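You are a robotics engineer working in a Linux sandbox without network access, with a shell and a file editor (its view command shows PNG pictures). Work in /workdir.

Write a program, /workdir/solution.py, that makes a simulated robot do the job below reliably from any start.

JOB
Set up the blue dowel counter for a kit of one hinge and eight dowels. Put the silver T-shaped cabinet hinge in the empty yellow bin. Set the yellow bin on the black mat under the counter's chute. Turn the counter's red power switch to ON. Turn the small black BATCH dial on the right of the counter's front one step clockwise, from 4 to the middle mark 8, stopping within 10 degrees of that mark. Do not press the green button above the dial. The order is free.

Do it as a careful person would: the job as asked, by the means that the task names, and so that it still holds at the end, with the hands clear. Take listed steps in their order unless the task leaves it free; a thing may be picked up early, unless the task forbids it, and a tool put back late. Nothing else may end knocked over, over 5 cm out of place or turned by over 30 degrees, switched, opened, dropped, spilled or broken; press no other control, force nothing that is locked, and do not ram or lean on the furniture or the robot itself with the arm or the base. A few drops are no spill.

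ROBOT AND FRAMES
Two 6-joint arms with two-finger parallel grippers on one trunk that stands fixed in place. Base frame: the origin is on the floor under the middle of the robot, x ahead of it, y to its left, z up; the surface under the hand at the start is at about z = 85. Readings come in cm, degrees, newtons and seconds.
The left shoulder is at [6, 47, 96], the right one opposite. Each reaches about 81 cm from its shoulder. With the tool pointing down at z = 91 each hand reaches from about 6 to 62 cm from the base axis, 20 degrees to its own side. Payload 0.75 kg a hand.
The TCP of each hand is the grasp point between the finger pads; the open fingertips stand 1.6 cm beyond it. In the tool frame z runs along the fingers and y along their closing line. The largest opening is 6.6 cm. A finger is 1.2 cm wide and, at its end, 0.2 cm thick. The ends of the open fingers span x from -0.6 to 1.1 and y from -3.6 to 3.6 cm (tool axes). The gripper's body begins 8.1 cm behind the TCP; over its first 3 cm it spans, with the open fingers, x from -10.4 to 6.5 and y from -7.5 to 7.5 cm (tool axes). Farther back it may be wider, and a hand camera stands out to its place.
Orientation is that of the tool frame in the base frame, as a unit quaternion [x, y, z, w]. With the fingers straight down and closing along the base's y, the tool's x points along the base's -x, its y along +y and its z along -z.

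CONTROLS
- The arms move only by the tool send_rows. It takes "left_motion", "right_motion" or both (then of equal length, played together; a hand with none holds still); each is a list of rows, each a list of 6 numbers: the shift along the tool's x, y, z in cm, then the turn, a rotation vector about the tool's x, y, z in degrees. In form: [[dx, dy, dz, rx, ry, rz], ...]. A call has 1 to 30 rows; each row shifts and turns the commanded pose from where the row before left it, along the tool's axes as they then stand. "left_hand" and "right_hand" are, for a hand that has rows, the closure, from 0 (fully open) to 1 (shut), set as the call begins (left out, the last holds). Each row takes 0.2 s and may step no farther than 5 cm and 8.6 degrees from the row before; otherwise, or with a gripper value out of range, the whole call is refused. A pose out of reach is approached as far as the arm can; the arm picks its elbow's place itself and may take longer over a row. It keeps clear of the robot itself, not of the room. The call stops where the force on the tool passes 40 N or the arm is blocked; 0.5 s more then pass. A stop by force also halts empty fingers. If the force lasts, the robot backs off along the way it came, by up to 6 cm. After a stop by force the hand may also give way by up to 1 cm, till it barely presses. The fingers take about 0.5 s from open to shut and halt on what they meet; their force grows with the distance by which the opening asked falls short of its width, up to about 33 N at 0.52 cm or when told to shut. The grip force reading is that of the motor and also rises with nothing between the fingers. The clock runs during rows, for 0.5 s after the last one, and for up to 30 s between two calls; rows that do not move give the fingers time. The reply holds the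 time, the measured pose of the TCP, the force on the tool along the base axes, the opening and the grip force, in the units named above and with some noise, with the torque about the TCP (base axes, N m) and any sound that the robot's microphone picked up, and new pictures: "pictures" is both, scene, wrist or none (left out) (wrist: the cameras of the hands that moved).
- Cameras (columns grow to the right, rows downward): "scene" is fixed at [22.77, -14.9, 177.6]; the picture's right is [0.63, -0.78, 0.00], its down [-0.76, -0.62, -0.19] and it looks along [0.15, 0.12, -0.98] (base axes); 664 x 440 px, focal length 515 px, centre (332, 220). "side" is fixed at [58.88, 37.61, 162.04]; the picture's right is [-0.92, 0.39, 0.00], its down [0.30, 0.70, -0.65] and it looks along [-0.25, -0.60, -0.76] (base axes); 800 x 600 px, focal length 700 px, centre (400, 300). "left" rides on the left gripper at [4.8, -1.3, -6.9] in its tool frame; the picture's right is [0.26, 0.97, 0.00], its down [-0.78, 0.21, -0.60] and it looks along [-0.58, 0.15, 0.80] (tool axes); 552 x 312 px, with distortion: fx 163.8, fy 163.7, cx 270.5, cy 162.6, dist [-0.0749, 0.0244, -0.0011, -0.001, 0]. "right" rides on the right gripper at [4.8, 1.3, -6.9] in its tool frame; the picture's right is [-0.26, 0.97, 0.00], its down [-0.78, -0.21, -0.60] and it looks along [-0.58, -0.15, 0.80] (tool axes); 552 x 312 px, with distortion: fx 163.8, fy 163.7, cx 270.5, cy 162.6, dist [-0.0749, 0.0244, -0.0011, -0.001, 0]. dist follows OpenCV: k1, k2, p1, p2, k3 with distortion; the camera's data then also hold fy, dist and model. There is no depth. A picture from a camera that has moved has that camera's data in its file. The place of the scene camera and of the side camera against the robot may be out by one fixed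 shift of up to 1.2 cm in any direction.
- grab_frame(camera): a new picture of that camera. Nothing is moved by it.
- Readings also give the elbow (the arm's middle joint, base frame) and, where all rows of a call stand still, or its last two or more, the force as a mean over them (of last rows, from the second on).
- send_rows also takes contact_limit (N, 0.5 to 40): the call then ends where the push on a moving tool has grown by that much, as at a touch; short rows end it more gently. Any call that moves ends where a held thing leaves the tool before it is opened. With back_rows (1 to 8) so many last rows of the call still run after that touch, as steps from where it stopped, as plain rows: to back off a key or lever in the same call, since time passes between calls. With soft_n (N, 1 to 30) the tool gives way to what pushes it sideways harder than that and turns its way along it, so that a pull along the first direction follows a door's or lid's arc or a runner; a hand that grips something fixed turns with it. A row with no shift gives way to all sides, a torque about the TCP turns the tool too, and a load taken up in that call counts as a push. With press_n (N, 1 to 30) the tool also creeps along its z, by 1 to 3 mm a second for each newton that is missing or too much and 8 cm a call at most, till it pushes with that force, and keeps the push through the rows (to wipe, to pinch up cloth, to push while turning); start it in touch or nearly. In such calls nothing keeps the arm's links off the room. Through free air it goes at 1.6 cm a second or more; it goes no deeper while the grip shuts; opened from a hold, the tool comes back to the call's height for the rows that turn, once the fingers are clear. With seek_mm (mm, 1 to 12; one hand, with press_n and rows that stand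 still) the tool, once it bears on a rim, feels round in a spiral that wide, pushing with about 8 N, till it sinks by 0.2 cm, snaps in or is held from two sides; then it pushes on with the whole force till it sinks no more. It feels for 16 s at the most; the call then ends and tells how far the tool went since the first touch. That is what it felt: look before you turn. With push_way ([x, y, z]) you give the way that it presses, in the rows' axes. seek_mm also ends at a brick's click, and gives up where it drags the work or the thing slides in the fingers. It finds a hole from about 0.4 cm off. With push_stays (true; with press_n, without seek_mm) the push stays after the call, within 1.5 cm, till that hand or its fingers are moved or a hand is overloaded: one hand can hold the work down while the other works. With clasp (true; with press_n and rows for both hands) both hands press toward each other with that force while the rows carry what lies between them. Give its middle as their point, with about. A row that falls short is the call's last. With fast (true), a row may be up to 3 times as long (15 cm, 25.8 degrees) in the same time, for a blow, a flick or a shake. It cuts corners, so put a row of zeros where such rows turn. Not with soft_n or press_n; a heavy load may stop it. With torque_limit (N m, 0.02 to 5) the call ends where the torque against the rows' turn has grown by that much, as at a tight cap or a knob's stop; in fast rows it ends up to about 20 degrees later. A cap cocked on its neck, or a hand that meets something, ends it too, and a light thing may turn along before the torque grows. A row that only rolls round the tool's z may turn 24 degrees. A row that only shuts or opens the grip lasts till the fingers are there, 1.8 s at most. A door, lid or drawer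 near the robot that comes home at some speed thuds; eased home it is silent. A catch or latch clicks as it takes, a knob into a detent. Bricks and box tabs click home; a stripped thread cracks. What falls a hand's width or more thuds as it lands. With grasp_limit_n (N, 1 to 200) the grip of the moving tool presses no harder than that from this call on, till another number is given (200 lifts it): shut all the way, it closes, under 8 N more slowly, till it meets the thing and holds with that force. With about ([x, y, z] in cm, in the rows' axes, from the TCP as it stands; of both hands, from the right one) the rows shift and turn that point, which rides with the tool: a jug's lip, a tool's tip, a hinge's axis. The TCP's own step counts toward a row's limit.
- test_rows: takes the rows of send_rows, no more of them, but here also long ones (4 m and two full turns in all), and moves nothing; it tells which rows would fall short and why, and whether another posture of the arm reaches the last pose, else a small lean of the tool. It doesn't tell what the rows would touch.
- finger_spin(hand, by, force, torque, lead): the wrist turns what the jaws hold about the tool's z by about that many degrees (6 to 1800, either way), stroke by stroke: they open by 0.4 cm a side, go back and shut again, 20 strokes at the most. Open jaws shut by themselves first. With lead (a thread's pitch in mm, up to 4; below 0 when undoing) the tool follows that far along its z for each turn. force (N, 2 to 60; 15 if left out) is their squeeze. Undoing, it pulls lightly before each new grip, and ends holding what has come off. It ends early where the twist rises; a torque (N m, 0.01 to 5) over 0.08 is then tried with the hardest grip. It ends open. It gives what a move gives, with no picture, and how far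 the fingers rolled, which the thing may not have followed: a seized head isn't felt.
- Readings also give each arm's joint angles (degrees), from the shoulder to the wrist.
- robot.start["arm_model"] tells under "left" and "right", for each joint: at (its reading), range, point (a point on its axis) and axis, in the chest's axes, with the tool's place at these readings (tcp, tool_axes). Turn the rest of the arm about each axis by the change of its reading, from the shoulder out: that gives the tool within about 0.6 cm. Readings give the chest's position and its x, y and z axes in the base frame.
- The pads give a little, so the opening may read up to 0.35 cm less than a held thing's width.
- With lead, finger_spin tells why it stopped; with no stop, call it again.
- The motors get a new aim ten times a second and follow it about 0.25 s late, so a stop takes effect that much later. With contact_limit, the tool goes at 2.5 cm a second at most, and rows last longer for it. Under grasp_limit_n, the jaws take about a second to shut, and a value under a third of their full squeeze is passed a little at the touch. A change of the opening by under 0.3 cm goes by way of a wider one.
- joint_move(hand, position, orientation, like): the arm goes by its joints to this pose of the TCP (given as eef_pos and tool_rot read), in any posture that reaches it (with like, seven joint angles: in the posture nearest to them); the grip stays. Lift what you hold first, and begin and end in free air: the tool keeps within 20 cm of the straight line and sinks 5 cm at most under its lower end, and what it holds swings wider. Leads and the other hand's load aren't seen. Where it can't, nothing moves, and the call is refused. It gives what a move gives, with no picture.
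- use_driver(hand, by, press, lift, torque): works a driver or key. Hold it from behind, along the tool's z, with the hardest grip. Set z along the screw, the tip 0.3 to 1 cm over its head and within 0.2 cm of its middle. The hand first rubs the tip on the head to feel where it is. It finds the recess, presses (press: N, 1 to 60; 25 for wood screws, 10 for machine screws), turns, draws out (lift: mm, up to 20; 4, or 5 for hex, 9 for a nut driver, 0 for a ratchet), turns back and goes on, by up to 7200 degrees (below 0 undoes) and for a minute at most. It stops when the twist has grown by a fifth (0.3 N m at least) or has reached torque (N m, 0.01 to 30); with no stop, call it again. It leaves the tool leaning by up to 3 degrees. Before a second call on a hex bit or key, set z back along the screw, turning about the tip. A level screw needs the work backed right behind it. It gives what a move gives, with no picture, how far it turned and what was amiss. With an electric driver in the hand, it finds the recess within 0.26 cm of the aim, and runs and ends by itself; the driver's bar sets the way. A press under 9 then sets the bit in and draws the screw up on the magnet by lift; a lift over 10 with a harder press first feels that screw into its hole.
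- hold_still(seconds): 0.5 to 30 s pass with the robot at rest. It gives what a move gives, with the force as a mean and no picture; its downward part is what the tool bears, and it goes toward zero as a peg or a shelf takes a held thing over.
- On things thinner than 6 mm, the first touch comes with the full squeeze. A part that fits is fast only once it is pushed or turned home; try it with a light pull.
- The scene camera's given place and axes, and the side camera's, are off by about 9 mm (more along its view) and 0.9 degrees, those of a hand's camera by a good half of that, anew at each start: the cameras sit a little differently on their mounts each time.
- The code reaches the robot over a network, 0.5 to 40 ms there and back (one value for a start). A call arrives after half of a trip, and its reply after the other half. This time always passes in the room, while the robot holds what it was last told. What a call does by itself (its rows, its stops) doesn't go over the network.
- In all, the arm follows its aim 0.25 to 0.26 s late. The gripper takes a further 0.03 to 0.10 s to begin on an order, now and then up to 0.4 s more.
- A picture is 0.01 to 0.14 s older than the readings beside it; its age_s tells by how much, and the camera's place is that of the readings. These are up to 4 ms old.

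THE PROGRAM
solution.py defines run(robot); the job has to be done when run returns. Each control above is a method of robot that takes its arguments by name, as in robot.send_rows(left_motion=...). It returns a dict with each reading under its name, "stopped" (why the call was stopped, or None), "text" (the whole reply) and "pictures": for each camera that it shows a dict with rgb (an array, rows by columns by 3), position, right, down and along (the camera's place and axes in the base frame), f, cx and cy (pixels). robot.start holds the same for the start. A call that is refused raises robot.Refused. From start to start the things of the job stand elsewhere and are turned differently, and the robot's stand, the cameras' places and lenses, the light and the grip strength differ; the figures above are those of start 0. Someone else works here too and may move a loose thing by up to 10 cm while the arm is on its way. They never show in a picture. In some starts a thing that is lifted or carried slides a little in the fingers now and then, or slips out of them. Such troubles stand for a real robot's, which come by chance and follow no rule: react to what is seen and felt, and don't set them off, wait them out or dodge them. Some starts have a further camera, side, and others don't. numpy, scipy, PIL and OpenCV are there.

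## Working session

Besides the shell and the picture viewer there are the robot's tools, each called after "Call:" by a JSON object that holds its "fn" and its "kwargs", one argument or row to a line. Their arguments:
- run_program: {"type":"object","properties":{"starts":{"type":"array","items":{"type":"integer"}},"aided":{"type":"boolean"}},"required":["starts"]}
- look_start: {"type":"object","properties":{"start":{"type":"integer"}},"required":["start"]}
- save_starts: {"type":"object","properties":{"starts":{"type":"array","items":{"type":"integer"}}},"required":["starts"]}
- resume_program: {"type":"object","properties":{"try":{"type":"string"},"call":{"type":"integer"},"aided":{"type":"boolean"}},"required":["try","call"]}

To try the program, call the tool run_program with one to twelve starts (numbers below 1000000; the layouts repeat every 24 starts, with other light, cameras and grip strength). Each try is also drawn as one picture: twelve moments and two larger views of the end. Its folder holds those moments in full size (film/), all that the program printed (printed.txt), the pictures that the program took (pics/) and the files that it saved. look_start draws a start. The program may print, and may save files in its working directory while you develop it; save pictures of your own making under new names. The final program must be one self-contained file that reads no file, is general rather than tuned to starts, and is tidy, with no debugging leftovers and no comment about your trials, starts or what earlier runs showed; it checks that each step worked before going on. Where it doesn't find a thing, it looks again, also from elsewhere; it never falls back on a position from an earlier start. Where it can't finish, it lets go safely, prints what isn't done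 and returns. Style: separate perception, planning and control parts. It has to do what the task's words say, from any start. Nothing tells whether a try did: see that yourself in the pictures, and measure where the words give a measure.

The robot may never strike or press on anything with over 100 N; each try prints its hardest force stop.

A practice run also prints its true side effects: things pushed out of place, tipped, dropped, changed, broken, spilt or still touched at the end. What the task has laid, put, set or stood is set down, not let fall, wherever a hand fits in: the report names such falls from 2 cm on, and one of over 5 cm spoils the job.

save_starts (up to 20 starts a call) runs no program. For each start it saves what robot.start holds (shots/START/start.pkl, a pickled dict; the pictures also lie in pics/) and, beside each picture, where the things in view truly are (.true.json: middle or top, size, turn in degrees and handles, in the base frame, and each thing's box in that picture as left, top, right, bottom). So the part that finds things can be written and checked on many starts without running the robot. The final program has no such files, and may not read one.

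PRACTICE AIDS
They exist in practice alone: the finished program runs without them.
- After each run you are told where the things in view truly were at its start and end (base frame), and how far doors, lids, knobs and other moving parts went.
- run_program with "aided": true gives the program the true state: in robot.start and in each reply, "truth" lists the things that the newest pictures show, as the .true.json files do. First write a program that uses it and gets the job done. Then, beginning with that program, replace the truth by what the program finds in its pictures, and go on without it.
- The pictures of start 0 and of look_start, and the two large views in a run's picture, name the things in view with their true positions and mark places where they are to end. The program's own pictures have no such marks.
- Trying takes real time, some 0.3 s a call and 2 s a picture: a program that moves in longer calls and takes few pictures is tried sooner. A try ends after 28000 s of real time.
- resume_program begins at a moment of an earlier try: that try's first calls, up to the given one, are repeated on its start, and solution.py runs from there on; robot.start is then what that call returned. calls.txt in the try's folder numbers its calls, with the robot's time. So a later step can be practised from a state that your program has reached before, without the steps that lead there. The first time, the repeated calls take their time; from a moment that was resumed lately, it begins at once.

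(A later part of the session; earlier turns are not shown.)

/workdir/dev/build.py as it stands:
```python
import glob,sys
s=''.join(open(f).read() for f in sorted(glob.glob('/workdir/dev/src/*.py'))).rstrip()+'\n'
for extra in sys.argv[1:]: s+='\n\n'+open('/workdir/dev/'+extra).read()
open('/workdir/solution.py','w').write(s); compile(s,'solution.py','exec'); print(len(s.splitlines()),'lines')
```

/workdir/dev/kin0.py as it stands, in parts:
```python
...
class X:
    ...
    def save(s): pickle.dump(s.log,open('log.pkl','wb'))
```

```bash
cd /workdir/runs/018_start250/pics; python -c "
from PIL import Image
names=['177_left','198_left','202_left','215_left']
ims=[Image.open(n+'.png').resize((828,468)) for n in names]
o=Image.new('RGB',(1656,936))
for i,m in enumerate(ims): o.paste(m,((i%2)*828,(i//2)*468))
o.save('/tmp/k250.png')"; cp /workdir/solution.py /workdir/dev/solution_v018.py; cd /workdir/dev; cat devlog.py; cat summ.py
```

```text
# ---- development logging
import pickle as _pk, time as _tm, traceback as _tb
np.set_printoptions(suppress=True, linewidth=200)
_L = []; _S = dict(C=None, truth={}, n=0, f=None)
def _p(*a):
    if _S['f'] is None: _S['f'] = open('dev.txt', 'w')
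    print(*a, file=_S['f'], flush=True)
def _wrap(owner, name, after):
    fn = owner[name] if isinstance(owner, dict) else getattr(owner, name)
    def w(*a, **k):
        t0 = _tm.process_time(); r = fn(*a, **k); _S['dt'] = _tm.process_time() - t0
        after(r, *a, **k); return r
    if isinstance(owner, dict): owner[name] = w
    else: setattr(owner, name, w)
def _truth(r):
    for t in r.get('truth') or []:
        _S['truth'][t['name']] = t
        if t['name'] == 'dowel counter mat': _S['C'] = frame([t['top'][0] + 11, t['top'][1], 85])
def _tp(n, dy):
    t = _S['truth'].get(n)
    return '-' if t is None or _S['C'] is None else f"{apply(inverse(_S['C']), t['centre']).round(1)} {wrapped(t['yaw'] + dy):.0f}"
def _ps(p): return 'None' if p is None else f"{p[:3,3].round(2)} {yaw_of(p):.0f}"
def _call(r, link, control, **k):
    _truth(r)
    if r.get('stopped') or any(w in r['text'] for w in ('sound', 'click', 'thud', 'reach', 'short')): _p('   !!', control, r.get('stopped'), [l for l in r['text'].splitlines() if not l.startswith(('left_', 'right_', 'chest', 'truth', 'left joints', 'right joints'))][:6])
_wrap(Link, 'call', _call)
def _pic(v, link, cam):
    v.name = cam; v.n = len(_L); v.readings = {k: x for k, x in link.readings.items() if k not in ('pictures', 'text', 'truth')}; v.truth = dict(_S['truth']); _L.append(v)
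_wrap(Link, 'picture', _pic)
def _fol(r, h, path, *a, **k):
    want = h.calibration.tool(path[-1]); t = h.tool
    _p(f"   t{h.link.readings['t']:.0f} {h.side[0]} follow {len(path)} at {t[:3,3].round(1)} err {(t-want)[:3,3].round(2)} {separation(t,want)[1]:.1f} dq {(path[-1]-h.q).round(1)} F {h.read('force')} trim {h.trim.round(1)}")
_wrap(Hand, 'follow', _fol)
_wrap(Hand, 'swing', lambda r, h, *q: _p(f"   t{h.link.readings['t']:.0f} {h.side[0]} swing {len(q)} to {h.q.round(0)} at {h.tool[:3,3].round(1)} dq {(q[-1]-h.q).round(1)}"))
_wrap(Hand, 'grip', lambda r, h, g, *a, **k: _p(f"   {h.side[0]} grip {g} gap {h.gap} f {h.read('grip_force')} F {h.read('force')}"))
_wrap(globals(), 'register', lambda f, v, *a: _S.update(reg=f, regpose=v.pose))
_learn = Calibration.learn
def _l(c, q, m, cam, cov):
    d = separation(c.tool(q), cam @ inverse(m)); ok = _learn(c, q, m, cam, cov)
    _S['learn'] = f"surprise {d[0]:.2f} {d[1]:.1f} ok {ok} left {np.round(separation(c.tool(q), cam @ inverse(m)),2)}"; return ok
Calibration.learn = _l
_wrap(Hand, 'look', lambda v, h, *a: _p(f"  look #{v.n} {h.side[0]} sup {_S['reg'].support:.2f} n {_S['reg'].count} {_S.pop('learn','')} st {h.calibration.state[:10].round(1)}"))
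_wrap(globals(), 'fit_mount', lambda f, v, m, g: _p(f"  mount sup {f.support:.2f} d {(f.pose-m)[:3,3].round(2)}"))
_wrap(globals(), 'find_counter', lambda b, v, *a: _p(f"  counter #{v.n} {v.name} {_ps(b)} sup {_S['reg'].support:.2f} n {_S['reg'].count}"))
_wrap(globals(), 'find_bin', lambda b, vs, *a: _p(f"  bin {[v.n for v in vs]} {_ps(b)} true {_tp('counting bin', -90)} {_S['dt']:.1f}s"))
_wrap(globals(), 'match_shape', lambda r, *a: _S.update(match=r))
_wrap(globals(), 'find_hinge', lambda r, vs, *a: _p(f"  hinge {_ps(r)} sc {_S['match'][1]:.2f} true {_tp('cup hinge', 180)} {_S['dt']:.1f}s"))
_wrap(globals(), 'read_knob', lambda a, v, k: _p(f"  knob #{v.n} {k.name} {a}"))
def _pl(p): return 'NONE' if p.cost == np.inf else f"{p.cargo.name} {p.arm.side} cost {p.cost:.1f} at {apply(p.grasp.hold,TIPS)[:2].round(1)} gap {p.grasp.gap:.1f} z {p.grasp.tool[:3,2].round(2)} y {p.grasp.tool[:3,1].round(2)} goal {_ps(p.route[-1])}"
_wrap(globals(), 'plan_move', lambda p, arms, c, *a, **k: _p(f" plan {c.name}:", _pl(p), f"{_S['dt']:.1f}s"))
_wrap(globals(), 'adapt', lambda p, *a: _p(f"  adapt", _pl(p)))
_wrap(globals(), 'plan_turn', lambda p, arms, k, *a: _p(f" plan {k.name}", p.arm and (p.arm.side, round(float(p.cost), 1), p.bend, np.array(p.lean))))
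_wrap(Hand, 'touch_down', lambda r, *a: _p(f'  touch {r:.2f}'))
_wrap(Hand, 'hover', lambda r, *a: _p(f'  hover'))
_wrap(Hand, 'twist', lambda r, *a: _p("  twist felt", r))
_wrap(Setback, '__init__', lambda r, s, *a: _p(' SETBACK', *a))
_run = run
def run(robot):
    _truth(robot.start)
    try: _run(robot)
    except Exception: _p(_tb.format_exc()); raise
    finally:
        _pk.dump([dict(name=v.name, rgb=v.rgb.astype(np.uint8), pose=v.pose, given=v.given, focal=v.focal, centre=v.centre, lens=v.lens, readings=v.readings, truth=v.truth,
                       screens=[(b.bounds, b.pose) for b in v.screens]) for v in _L], open('views.pkl', 'wb'))
        _p('cpu', _tm.process_time(), 'cams', list(robot.start['pictures']))
import sys,re,glob,numpy as np
for f in sorted(glob.glob(f'/workdir/runs/{sys.argv[1]}*/dev.txt')):
    L=open(f).read().splitlines(); print('==',f.split('/')[3],L[-1][:60])
    def v(s): return np.array([float(x) for x in s.split()])
    eb=[];eh=[]
    for l in L:
        m=re.match(r'  (bin|hinge) (?:\[[\d, ]*\] )?\[(.*?)\] (-?\d+) (?:sc (\S+) )?true \[(.*?)\] (-?\d+)',l)
        if m:
            d=np.linalg.norm((v(m[2])-v(m[5]))[:2]); p=180 if m[1]=='bin' else 360; a=abs((int(m[3])-int(m[6])+p/2)%p-p/2)
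            (eb if m[1]=='bin' else eh).append(f'{d:.1f}'+(f'/{a:.0f}' if a>4 else '')+(f'({m[4][1:]})' if m[4] and float(m[4])<.6 else ''))
        elif l=='  hover': eb.append('>'); eh.append('>')
        elif re.match(r'  (bin|hinge) ',l): (eb if l[2]=='b' else eh).append('None')
        if 'SETBACK' in l or 'Error' in l or 'ok False' in l or 'thud' in l or 'adapt NONE' in l: print('  ',l.strip()[:150])
    print('   plans',' '.join(re.sub(r' plan the (\w+): the (\w)\w+ (\w)\w+ cost (\S+).*',r'\2\3\4',l) for l in L if re.match(r' plan the (hinge|bin):',l)),
      '| knobs',' '.join(l.split()[-1] for l in L if l.startswith('  knob')),'| gaps',' '.join(l.split()[4] for l in L if ' grip 0 ' in l),'| touch',' '.join(l.split()[1] for l in L if l.startswith('  touch')))
    print('   bin',' '.join(eb),'| hinge',' '.join(eh))
```

View /tmp/k250.png

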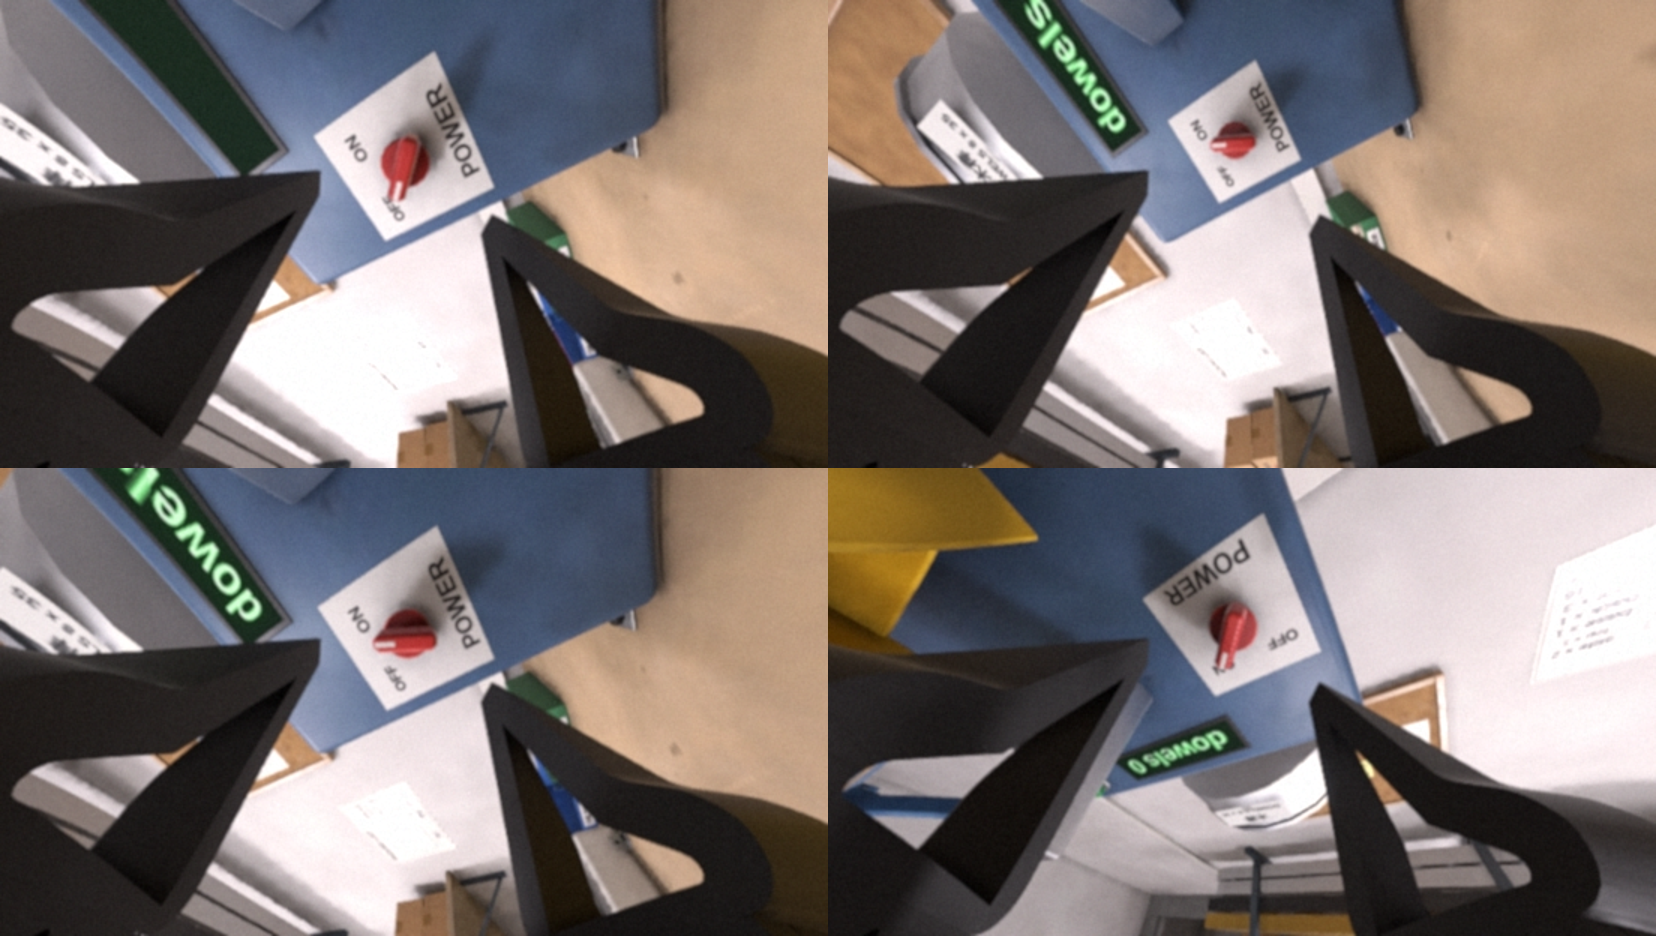

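```bash
cd /workdir/dev; python build.py devlog.py; grep -h -B1 -A1 "twist felt" /dev/null; for f in /workdir/runs/017*/dev.txt /workdir/runs/011*/dev.txt /workdir/runs/008*/dev.txt; do echo -n "$(echo $f | cut -d/ -f4) "; awk '/plan the power/{p=1} p&&/grip 0 /{g=$0; getline; print g; print "      " $0; exit}' $f | sed -e 's/trim.*//' | cut -c1-150; done
```

```text
1796 lines
017_start100    l grip 0 gap 1.08 f 33.6 F [-15.6, 11.8, 3.8]
         !! send_rows None ['t: 211.9', 'heard: click']
017_start101    l grip 0 gap 1.08 f 29.3 F [2.5, -1.2, 5.5]
         !! send_rows None ['t: 218.6', 'heard: click']
017_start102    r grip 0 gap 1.04 f 33.2 F [-16.5, -19.0, 3.0]
         !! send_rows None ['t: 432.3', 'heard: click']
017_start115    r grip 0 gap 1.08 f 21.0 F [-6.9, -4.2, 3.9]
         !! send_rows None ['t: 227.8', 'heard: click']
017_start119    l grip 0 gap 1.12 f 26.9 F [-11.7, 9.6, 4.9]
         !! send_rows None ['t: 321.7', 'heard: click']
017_start93    l grip 0 gap 1.09 f 25.5 F [-11.4, 11.6, 5.1]
         !! send_rows None ['t: 234.9', 'heard: click']
017_start96    r grip 0 gap 1.09 f 33.2 F [-3.6, -2.3, 4.5]
         !! send_rows None ['t: 219.8', 'heard: click']
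017_start97    l grip 0 gap 1.08 f 33.0 F [-11.7, 12.6, 3.4]
         !! send_rows None ['t: 250.5', 'heard: click']
017_start98    r grip 0 gap 1.08 f 33.0 F [-12.5, -13.5, 3.1]
         !! send_rows None ['t: 265.4', 'heard: click']
017_start99    l grip 0 gap 1.09 f 32.6 F [-10.8, 9.5, 4.1]
         !! send_rows None ['t: 278.8', 'heard: click']
011_start58    l grip 0 gap 1.09 f 23.0 F [-14.5, 12.1, 5.0]
         !! send_rows None ['t: 277.6', 'heard: click']
011_start66    l grip 0 gap 1.08 f 21.8 F [-10.2, 6.9, 3.7]
         !! send_rows None ['t: 258.4', 'heard: click']
011_start76    l grip 0 gap 1.07 f 33.4 F [-14.2, 12.1, 3.5]
         !! send_rows None ['t: 209.3', 'heard: click']
011_start79    r grip 0 gap 1.09 f 20.3 F [-12.5, -18.0, 3.6]
         !! send_rows None ['t: 209.9', 'heard: click']
011_start81    l grip 0 gap 1.09 f 33.0 F [-11.3, 12.0, 3.1]
         !! send_rows None ['t: 255.8', 'heard: click']
011_start83    l grip 0 gap 1.08 f 32.9 F [-9.3, 6.2, 4.5]
         !! send_rows None ['t: 199.7', 'heard: click']
011_start84    l grip 0 gap 1.08 f 32.7 F [-9.1, 10.8, 4.6]
         !! send_rows None ['t: 203.5', 'heard: click']
011_start85    l grip 0 gap 1.08 f 32.5 F [-9.2, 9.6, 3.0]
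         !! send_rows None ['t: 243.7', 'heard: click']
011_start87    l grip 0 gap 1.07 f 33.1 F [-10.3, 10.9, 4.7]
         !! send_rows None ['t: 213.5', 'heard: click']
011_start88    l grip 0 gap 1.08 f 33.6 F [-10.8, 8.3, 3.3]
         !! send_rows None ['t: 190.8', 'heard: click']
011_start89    l grip 0 gap 1.06 f 23.6 F [-10.6, 9.0, 4.9]
         !! send_rows None ['t: 187.2', 'heard: click']
011_start93    l grip 0 gap 1.09 f 25.8 F [10.2, -15.9, -2.3]
         !! send_rows None ['t: 946.8', 'heard: click']
008_start50    r grip 0 gap 1.08 f 33.2 F [-10.3, -10.2, 2.4]
         !! send_rows None ['t: 228.5', 'heard: click']
008_start51    l grip 0 gap 1.07 f 32.3 F [-10.5, 10.9, 2.8]
         !! send_rows None ['t: 243.5', 'heard: click']
008_start54    r grip 0 gap 1.03 f 33.0 F [-16.4, -17.9, 3.1]
         !! send_rows None ['t: 439.2', 'heard: click', 'stops so far: 1, the hardest at 40 N']
008_start56    l grip 0 gap 1.08 f 32.8 F [-14.1, 11.9, 2.1]
         !! send_rows None ['t: 194.4', 'heard: click']
008_start58    l grip 0 gap 1.09 f 23.3 F [-15.4, 12.7, 4.2]
         !! send_rows None ['t: 284.4', 'heard: click']
008_start62    r grip 0 gap 1.08 f 25.8 F [-11.3, -17.8, 2.6]
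         !! send_rows None ['t: 200.5', 'heard: click']
008_start66    l grip 0 gap 1.12 f 21.7 F [-11.4, 8.9, 5.6]
         !! send_rows None ['t: 225.8', 'heard: click']
008_start67    r grip 0 gap 1.08 f 27.8 F [-11.4, -11.2, 3.8]
         !! send_rows None ['t: 294.1', 'heard: click']
008_start70    l grip 0 gap 1.09 f 20.9 F [-8.2, 8.8, 4.0]
         !! send_rows None ['t: 271.1', 'heard: click', 'stops so far: 1, the hardest at 40 N']
008_start71    l grip 0 gap 1.09 f 32.8 F [-8.6, 4.9, 3.8]
         !! send_rows None ['t: 342.7', 'heard: click']
```

Call:
{"fn": "run_program", "kwargs": {
  "starts": [250],
  "aided": true
}}

```text
start 250: the program ran to its end; ended at 230 s after 171 calls; force stops 0; side effects: none; picture: runs/019_start250/film.png
truly, at the start (base frame, cm): cup hinge middle [47.7, 4.7, 86.5], turned -39.0 degrees; counting bin middle [47.1, 22.5, 87.5], turned 19.0 degrees; dowel counter mat top [49.8, 0.0, 85.8], turned -90.0 degrees; dowel counter power switch middle [59.5, 11.5, 99.0], turned to 0.0 degrees (shut 0.0, open 90.0); dowel counter batch dial middle [59.5, -11.5, 99.0], turned to 0.0 degrees (shut 0.0, open 120.0); cup hinge cup middle [43.6, 8.1, 86.5], turned to -0.0 degrees (shut 0.0, open 100.0); angle bracket middle [42.2, 45.0, 86.8], turned -147.0 degrees; dowel counter count button middle [59.8, -13.0, 107.5], slid to -0.0 (shut 0.0, open 0.5); angle bracket middle [49.2, 47.3, 86.8], turned -115.0 degrees; angle bracket middle [44.9, 49.1, 86.8], turned 25.0 degrees; kit a bag middle [46.8, -32.0, 85.2]
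truly, at the end (base frame, cm): cup hinge middle [50.0, 1.7, 86.9], turned 79.0 degrees; counting bin middle [49.6, 0.0, 88.3], turned 90.0 degrees; dowel counter mat top [49.8, 0.0, 85.8], turned -90.0 degrees; dowel counter power switch middle [59.5, 11.5, 99.0], turned to 90.0 degrees (shut 0.0, open 90.0); dowel counter batch dial middle [59.5, -11.5, 99.0], turned to 59.9 degrees (shut 0.0, open 120.0); angle bracket middle [42.2, 45.0, 86.8], turned -147.0 degrees; angle bracket middle [44.9, 49.1, 86.8], turned 25.0 degrees; angle bracket middle [49.2, 47.3, 86.8], turned -115.0 degrees; sealer arm middle [62.8, -63.8, 102.6], turned to -0.0 degrees (shut 0.0, open 24.0); scale pan middle [60.8, 75.0, 94.6], slid to -0.0 (shut -0.3, open 1.4); kit a bag middle [46.8, -32.0, 85.2]
truly, parts that move: dowel counter power switch turns from 0 (shut) to 90 (open) degrees: 0 at the start, 0 to 90 on the way, 90 at the end; dowel counter batch dial turns from 0 (shut) to 120 (open) degrees: 0 at the start, 0 to 59.9 on the way, 59.9 at the end; cup hinge cup turns from 0 (shut) to 100 (open) degrees: -0 at the start, -0 to -0 on the way, 0 at the end; dowel counter count button slides from 0 (shut) to 5 (open) mm: -0 at the start, -0 to -0 on the way, -0 at the end; counting scale article dial turns from 0 (shut) to 120 (open) degrees: 0 at the start, 0 to 0 on the way, 0 at the end; counting scale tare button slides from 0 (shut) to 5 (open) mm: -0 at the start, -0 to -0 on the way, -0 at the end; scale pan slides from -3 (shut) to 14 (open) mm: -0 at the start, -0 to -0 on the way, -0 at the end; sealer arm turns from 0 (shut) to 24 (open) degrees: -0 at the start, -0 to -0 on the way, -0 at the end
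Done: turn the batch dial to 8
Done: put the hinge in the bin
Done: set the bin on the mat
Done: turn the power switch on
```

```bash
cd /workdir/runs; awk '/plan the batch/{p=1} p{print} /twist felt/{if(p) exit}' 019_start250/dev.txt | tail -14 | cut -c1-220; echo; awk '/plan the power/{p=1} p' 019_start250/dev.txt | cut -c1-220; grep mount 019_start250/dev.txt; echo; for f in 017*/dev.txt 011*/dev.txt 008*/dev.txt; do echo -n "$(echo $f | cut -d/ -f1) "; awk '/plan the power/{p=1} p&&/swing/{s=$0} p&&/grip 0 /{g=1} g&&/follow/{print s; print "    " $0; exit}' $f | sed -e 's/trim.*//' -e 's/ at \[[^]]*\] dq.*//' | cut -c1-150; done
```

```text
  look #10 r sup 0.95 n 160 surprise 0.69 1.7 ok True left [0.12 0.37] st [ 0.1  1.5 -0.1  0.   1.3  0.3 -0.2 -4.5 -0.6  0.6]
   r grip 6.6 gap 6.61 f 0.2 F [-5.9, -6.5, 2.3]
   t40 r follow 6 at [ -7.7 -12.3  14. ] err [ 0.08  0.02 -0.04] 0.5 dq [ 0.2  0.   0.   0.3 -0.5  0.2] F [-10.6, -8.8, 3.8] trim [ 0.   0.1  0.1  0.  -0.1  0.2]
  look #11 r sup 0.91 n 138 surprise 0.06 0.3 ok True left [0.05 0.3 ] st [ 0.1  1.5 -0.2 -0.   1.3  0.3 -0.2 -4.4 -0.6  0.5]
  knob #11 the batch dial -59.0
   r grip 3.0 gap 3.01 f 0.1 F [-8.2, -8.5, 4.8]
   t43 r follow 3 at [ -5.4 -12.   14.1] err [-0.07  0.05  0.06] 0.3 dq [-0.1  0.  -0.1  0.2  0.2 -0.3] F [-12.5, -9.8, 3.6] trim [ 0.   0.1  0.1  0.2 -0.   0. ]
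   t45 r follow 5 at [ -2.8 -11.7  14. ] err [ 0.03 -0.03  0.03] 0.4 dq [-0.1 -0.2  0.2 -0.2  0.4  0.2] F [-12.8, -10.0, 4.2] trim [-0.   0.   0.2  0.1  0.2  0.1]
   r grip 0 gap 1.05 f 32.7 F [-16.7, -11.2, 3.7]
   !! send_rows None ['t: 49.8', 'heard: click']
   t50 r follow 15 at [ -2.8 -11.6  14. ] err [0.05 0.02 0.02] 0.6 dq [ 0.2  0.1 -0.1  0.7 -0.5 -0.2] F [17.5, 16.2, -7.8] trim [-0.   0.   0.2  0.1  0.2  0.1]
   r grip 3.0 gap 3.04 f 0.1 F [11.8, 11.7, -7.2]
   t53 r follow 7 at [ -7.8 -12.5  13.6] err [-0.05 -0.05 -0.28] 0.5 dq [-0.  -0.1 -0.2 -0.  -0.  -0.6] F [12.3, 11.5, -7.6] trim [-0.  -0.1  0.1  0.   0.2 -0.2]
  twist felt True

 plan the power switch ('left', 1.9, -1, array([ 0.,  0., -8.]))
   l grip 6.6 gap 6.61 f 0.0 F [10.3, 1.7, 8.9]
   t200 l swing 2 to [ 57.  23. 114.  56. -65.  10.] at [-13.9  13.4  14.1] dq [-0.2  0.3 -0.3 -0.5  0.3  0.3]
  look #35 l sup 0.84 n 137 surprise 0.39 0.9 ok True left [0.34 1.06] st [ 1.1  1.4 -0.1 -0.4 -0.5 -0.1 -0.1  2.3  1.5 -0.3]
   l grip 6.6 gap 6.61 f 0.1 F [-9.0, 11.1, 2.5]
   t203 l follow 6 at [-7.7 12.3 14.1] err [ 0.12 -0.01  0.08] 0.2 dq [ 0.1 -0.1  0.3  0.1  0.   0. ] F [-12.3, 12.8, 3.9] trim [-0.1 -0.   0.2 -0.3  0.2  0.3]
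  look #36 l sup 0.90 n 104 surprise 0.19 1.1 ok True left [0.15 1.03] st [ 1.1  1.4 -0.1 -0.4 -0.4 -0.1 -0.1  2.3  1.5 -0.3]
  knob #36 the power switch -43.5
   l grip 3.0 gap 3.01 f 0.1 F [-8.6, 7.3, 2.7]
   t206 l follow 3 at [-5.3 12.  14. ] err [ 0.01 -0.01  0.02] 0.5 dq [ 0.2  0.2 -0.3  0.7 -0.3 -0.6] F [-12.0, 12.3, 1.9] trim [-0.   0.   0.1  0.   0.  -0. ]
   t208 l follow 5 at [-2.8 11.8 14. ] err [ 0.03  0.11 -0.  ] 0.4 dq [ 0.1  0.2 -0.2 -0.1 -0.3 -0.3] F [-13.7, 11.7, 3.4] trim [ 0.1  0.1 -0.   0.  -0.1 -0.2]
   l grip 0 gap 1.08 f 33.0 F [-13.7, 11.6, 3.7]
   !! send_rows None ['t: 214.0', 'heard: click']
   t214 l follow 23 at [-2.9 11.5 14. ] err [-0.03 -0.16 -0.01] 0.6 dq [-0.3 -0.3  0.5 -0.5  0.5 -0.1] F [-15.4, 10.7, 3.2] trim [ 0.1  0.1 -0.   0.  -0.1 -0.2]
   l grip 3.0 gap 2.97 f 0.0 F [-7.1, 5.0, 2.8]
   t217 l follow 7 at [-7.7 12.3 14.1] err [-0.03  0.11  0.09] 0.4 dq [-0.   0.1 -0.1 -0.2  0.3  0.4] F [12.5, -12.3, -7.7] trim [ 0.   0.2 -0.1 -0.1  0.   0. ]
  twist felt True
   l grip 6.6 gap 6.58 f 0.0 F [10.1, -11.0, -8.3]
   t219 l follow 1 at [-7.9 12.3 14. ] err [-0.07 -0.06  0.  ] 0.3 dq [-0.2 -0.2  0.2 -0.3  0.5  0.1] F [9.7, -13.9, -8.3] trim [-0.1  0.1 -0.  -0.3  0.3  0.1]
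  look #37 l sup 0.98 n 145 surprise 0.18 0.1 ok True left [0.11 0.25] st [ 1.2  1.4 -0.1 -0.4 -0.5 -0.1 -0.1  2.4  1.5 -0.3]
  knob #37 the power switch 45.5
   t221 l follow 4 at [-13.9  13.2  13.9] err [-0.14  0.07 -0.04] 0.3 dq [-0.1  0.2 -0.3 -0.2 -0.  -0.2] F [9.7, -12.9, -8.1] trim [-0.2  0.2 -0.2 -0.4  0.3  0. ]
   t230 l swing 2 to [-20. -30. 100.  -0.  95.   0.] at [-32.2  54.9  30.7] dq [ 0.1 -0.4  0.4  0.3 -0.2  0. ]
  bin [38] [-11.2   -0.02   0.8 ] 1 true [-11.2   0.    3.3] 0 1.4s
  hinge [-10.8   1.8   1.2] -101 sc 0.92 true [-10.8   1.7   1.9] -101 0.7s
cpu 52.425546818 cams ['scene', 'right', 'left', 'side']
  mount sup 0.87 d [-0.16  0.69 -0.16]
  mount sup 0.86 d [-0.14  0.02  0.03]

017_start100    t198 l swing 1 to [ 54.  24. 114.  56. -60.  11.]
       t212 l follow 23 at [-2.9 11.8 13.8] err [-0.03  0.14 -0.24] 0.8 dq [-0.1 -0.2  0.  -0.9  0.3  0.2] F [6.9, -12.0, -8.5] 
017_start101    t203 l swing 2 to [ 65.  26. 110.  66. -67.   1.]
       t219 l follow 23 at [-2.9 11.7 14. ] err [-0.1   0.04 -0.03] 0.8 dq [-0.1  0.2 -0.2 -0.3 -0.  -0.6] F [3.8, -7.3, -8.7] 
017_start102    t418 r swing 2 to [  60.   46.   70.   79.  -68. -106.]
       t432 r follow 23 at [-2.9 11.7 14. ] err [-0.06  0.15 -0.  ] 0.3 dq [-0.1 -0.2  0.2  0.4  0.1 -0.3] F [-15.0, -20.0, 3.1] 
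017_start115    t213 r swing 2 to [ 66.  28. 105.  80. -78. -93.]
       t228 r follow 23 at [-2.8 11.6 14.1] err [ 0.06 -0.08  0.11] 0.8 dq [ 0.2  0.1 -0.4  1.   0.1 -0.3] F [1.6, -6.0, 5.0] 
017_start119    t308 l swing 2 to [ 56.  23. 114.  59. -65.  10.]
       t322 l follow 24 at [-2.9 11.6 13.9] err [-0.07 -0.01 -0.13] 0.2 dq [-0.1 -0.1 -0.1 -0.   0.1 -0.2] F [10.7, -9.9, -9.7] 
017_start93    t220 l swing 2 to [ 66.  26. 109.  64. -68.   4.]
       t235 l follow 23 at [-2.8 11.6 14. ] err [ 0.01 -0.07 -0.  ] 0.3 dq [-0.1 -0.2  0.3 -0.1  0.3 -0.1] F [6.3, -0.4, 5.8] 
017_start96    t206 r swing 2 to [  72.   43.   77.   85.  -82. -104.]
       t220 r follow 23 at [-2.9 11.6 14.1] err [-0.03 -0.02  0.14] 0.8 dq [-0.   0.  -0.2  0.6  0.3  0.2] F [-3.7, -7.5, 4.2] 
017_start97    t237 l swing 2 to [ 65.  26. 108.  65. -65.  11.]
       t250 l follow 23 at [-2.9 11.8 13.9] err [-0.01  0.12 -0.07] 0.8 dq [-0.1 -0.2  0.1 -0.5  0.6 -0.2] F [-11.3, 13.5, 4.4] 
017_start98    t252 r swing 2 to [ 67.  34.  93.  88. -77. -94.]
       t265 r follow 22 at [-2.9 11.4 14.2] err [-0.1  -0.24  0.19] 0.9 dq [-0.1  0.1  0.1 -0.4  0.8 -0. ] F [-20.5, -20.9, 6.1] 
017_start99    t264 l swing 2 to [ 63.  26. 110.  68. -64.   1.]
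       t279 l follow 23 at [-2.8 11.8 13.8] err [ 0.02  0.15 -0.18] 0.6 dq [ 0.1  0.  -0.2 -0.2 -0.1 -0.5] F [13.1, -10.2, -9.5] 
011_start58    t264 l swing 2 to [ 57.  22. 115.  56. -65.  11.]
       t278 l follow 23 at [-3.  11.4 13.9] err [-0.14 -0.23 -0.14] 0.4 dq [-0.2 -0.1  0.   0.  -0.1 -0.3] F [20.9, -22.4, -9.7] 
011_start66    t244 l swing 1 to [ 56.  32.  98.  58. -62.   1.]
       t258 l follow 23 at [-3.  11.7 13.8] err [-0.13  0.03 -0.15] 0.6 dq [-0.1  0.3 -0.5 -0.4 -0.3  0.3] F [13.6, -14.9, -8.9] 
011_start76    t195 l swing 1 to [ 54.  24. 114.  57. -60.  11.]
       t209 l follow 23 at [-2.8 11.7 13.9] err [ 0.03  0.06 -0.06] 0.2 dq [ 0.  -0.   0.  -0.3 -0.1  0.2] F [13.6, -13.3, -9.9] 
011_start79    t196 r swing 2 to [  72.   43.   76.   81.  -79. -104.]
       t210 r follow 23 at [-2.9 11.6 14.1] err [-0.05 -0.1   0.06] 0.6 dq [-0.1 -0.1  0.3 -0.2  0.6  0.3] F [-14.4, -22.3, 3.6] 
011_start81    t242 l swing 2 to [ 66.  25. 110.  67. -69.   5.]
       t256 l follow 23 at [-2.8 11.6 14.1] err [-0.   -0.07  0.08] 0.3 dq [-0.   0.1  0.2 -0.3 -0.2  0.1] F [8.2, -14.0, -7.0] 
011_start83    t186 l swing 2 to [ 59.  15. 130.  56. -70.  19.]
       t200 l follow 23 at [-2.8 11.6 13.9] err [ 0.   -0.04 -0.07] 0.6 dq [ 0.   0.1 -0.   0.1 -0.4 -0.5] F [3.5, -3.8, -9.9] 
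011_start84    t190 l swing 2 to [ 66.  26. 109.  65. -69.   6.]
       t204 l follow 23 at [-2.8 11.7 13.9] err [ 0.02  0.08 -0.08] 1.3 dq [-0.1 -0.3  0.4 -0.8  0.5 -0.6] F [-12.8, 10.0, 4.5] 
011_start85    t230 l swing 2 to [ 64.  27. 108.  64. -63.   7.]
       t244 l follow 23 at [-2.9 11.7 14. ] err [-0.09  0.01 -0.04] 0.9 dq [-0.1  0.1 -0.1 -0.5 -0.1 -0.5] F [5.3, -11.0, -6.8] 
011_start87    t200 l swing 2 to [ 63.  26. 109.  67. -63.   4.]
       t214 l follow 23 at [-2.9 11.6 13.9] err [-0.06 -0.03 -0.07] 0.4 dq [-0.2 -0.2  0.2 -0.2  0.4 -0.1] F [-4.3, 0.7, 6.3] 
011_start88    t177 l swing 2 to [ 55.  23. 114.  56. -62.  11.]
       t191 l follow 23 at [-2.9 11.7 13.9] err [-0.02  0.04 -0.06] 0.4 dq [ 0.  -0.1 -0.1  0.2  0.3 -0.6] F [6.1, -7.6, -10.2] 
011_start89    t173 l swing 2 to [ 58.  14. 131.  58. -71.  20.]
       t187 l follow 23 at [-2.8 11.6 14. ] err [ 0.   -0.1  -0.04] 0.7 dq [-0.2 -0.3  0.3 -0.4  0.4 -0.5] F [-7.6, 6.5, 4.1] 
011_start93    t932 l swing 2 to [ 66.  26. 108.  63. -66.   4.]
       t947 l follow 23 at [-2.9 11.7 14. ] err [-0.07  0.03 -0.  ] 0.6 dq [ 0.1  0.3 -0.6  0.5 -0.4 -0.8] F [11.5, -15.8, -3.5] 
008_start50    t214 r swing 2 to [ 67.  34.  94.  87. -78. -93.]
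       t228 r follow 23 at [-2.8 11.5 14. ] err [ 0.03 -0.13  0.  ] 0.9 dq [ 0.1 -0.1  0.   0.2  0.5  0.6] F [-10.0, -7.1, 6.8] 
008_start51    t229 l swing 2 to [ 63.  25. 110.  69. -64.   1.]
       t244 l follow 23 at [-2.8 11.7 14. ] err [ 0.    0.01 -0.01] 0.9 dq [-0.1 -0.1  0.3 -0.8  0.1 -0.1] F [4.3, -4.3, -7.4] 
008_start54    t425 r swing 2 to [  60.   46.   71.   78.  -69. -106.]
       t439 r follow 23 at [-3.  11.9 14.1] err [-0.11  0.29  0.09] 0.5 dq [-0.2 -0.3  0.5  0.4  0.   0. ] F [-0.6, -0.2, 3.8] 
008_start56    t180 l swing 2 to [ 56.  24. 113.  53. -61.   8.]
       t194 l follow 23 at [-2.8 11.7 13.9] err [-0.01  0.02 -0.05] 0.4 dq [-0.1 -0.2  0.1 -0.1  0.5  0.2] F [-3.7, -2.0, 2.8] 
008_start58    t270 l swing 2 to [ 57.  23. 115.  55. -65.  12.]
       t284 l follow 23 at [-3.  11.3 14. ] err [-0.19 -0.36 -0.03] 0.6 dq [-0.5 -0.1  0.4 -1.1 -0.2  0.4] F [-0.1, -3.0, -10.7] 
008_start62    t186 r swing 2 to [  73.   42.   78.   85.  -86. -101.]
       t200 r follow 23 at [-2.8 11.5 14. ] err [ 0.07 -0.11 -0.05] 0.3 dq [ 0.1 -0.1  0.1  0.   0.2  0.1] F [-5.8, -8.8, 3.5] 
008_start66    t212 l swing 1 to [ 55.  32.  97.  57. -59.   2.]
       t226 l follow 23 at [-2.8 11.6 13.9] err [ 0.03 -0.04 -0.13] 0.2 dq [-0.  -0.3  0.2  0.3  0.3 -0.2] F [-7.7, 10.3, 6.3] 
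008_start67    t280 r swing 2 to [ 66.  28. 104.  80. -78. -93.]
       t294 r follow 23 at [-2.8 11.6 13.9] err [ 0.08 -0.08 -0.08] 0.4 dq [ 0.1 -0.2  0.2 -0.3  0.1  0.3] F [-6.1, -2.3, 2.8] 
008_start70    t257 l swing 2 to [ 67.  26. 108.  64. -69.   4.]
       t271 l follow 23 at [-2.8 11.8 13.9] err [ 0.03  0.16 -0.13] 0.6 dq [ 0.  -0.1  0.  -0.6  0.2  0.1] F [-15.7, 15.8, 3.8] 
008_start71    t329 l swing 2 to [ 56.  23. 115.  58. -65.  12.]
       t343 l follow 23 at [-2.8 11.6 14.1] err [ 0.02 -0.03  0.06] 0.3 dq [ 0.1  0.2 -0.   0.  -0.4 -0.1] F [12.5, -14.3, -8.3] 
```

```bash
cd /workdir/dev; python build.py; cmp /workdir/solution.py solution_v018.py && echo same
```

```text
1729 lines
same
```

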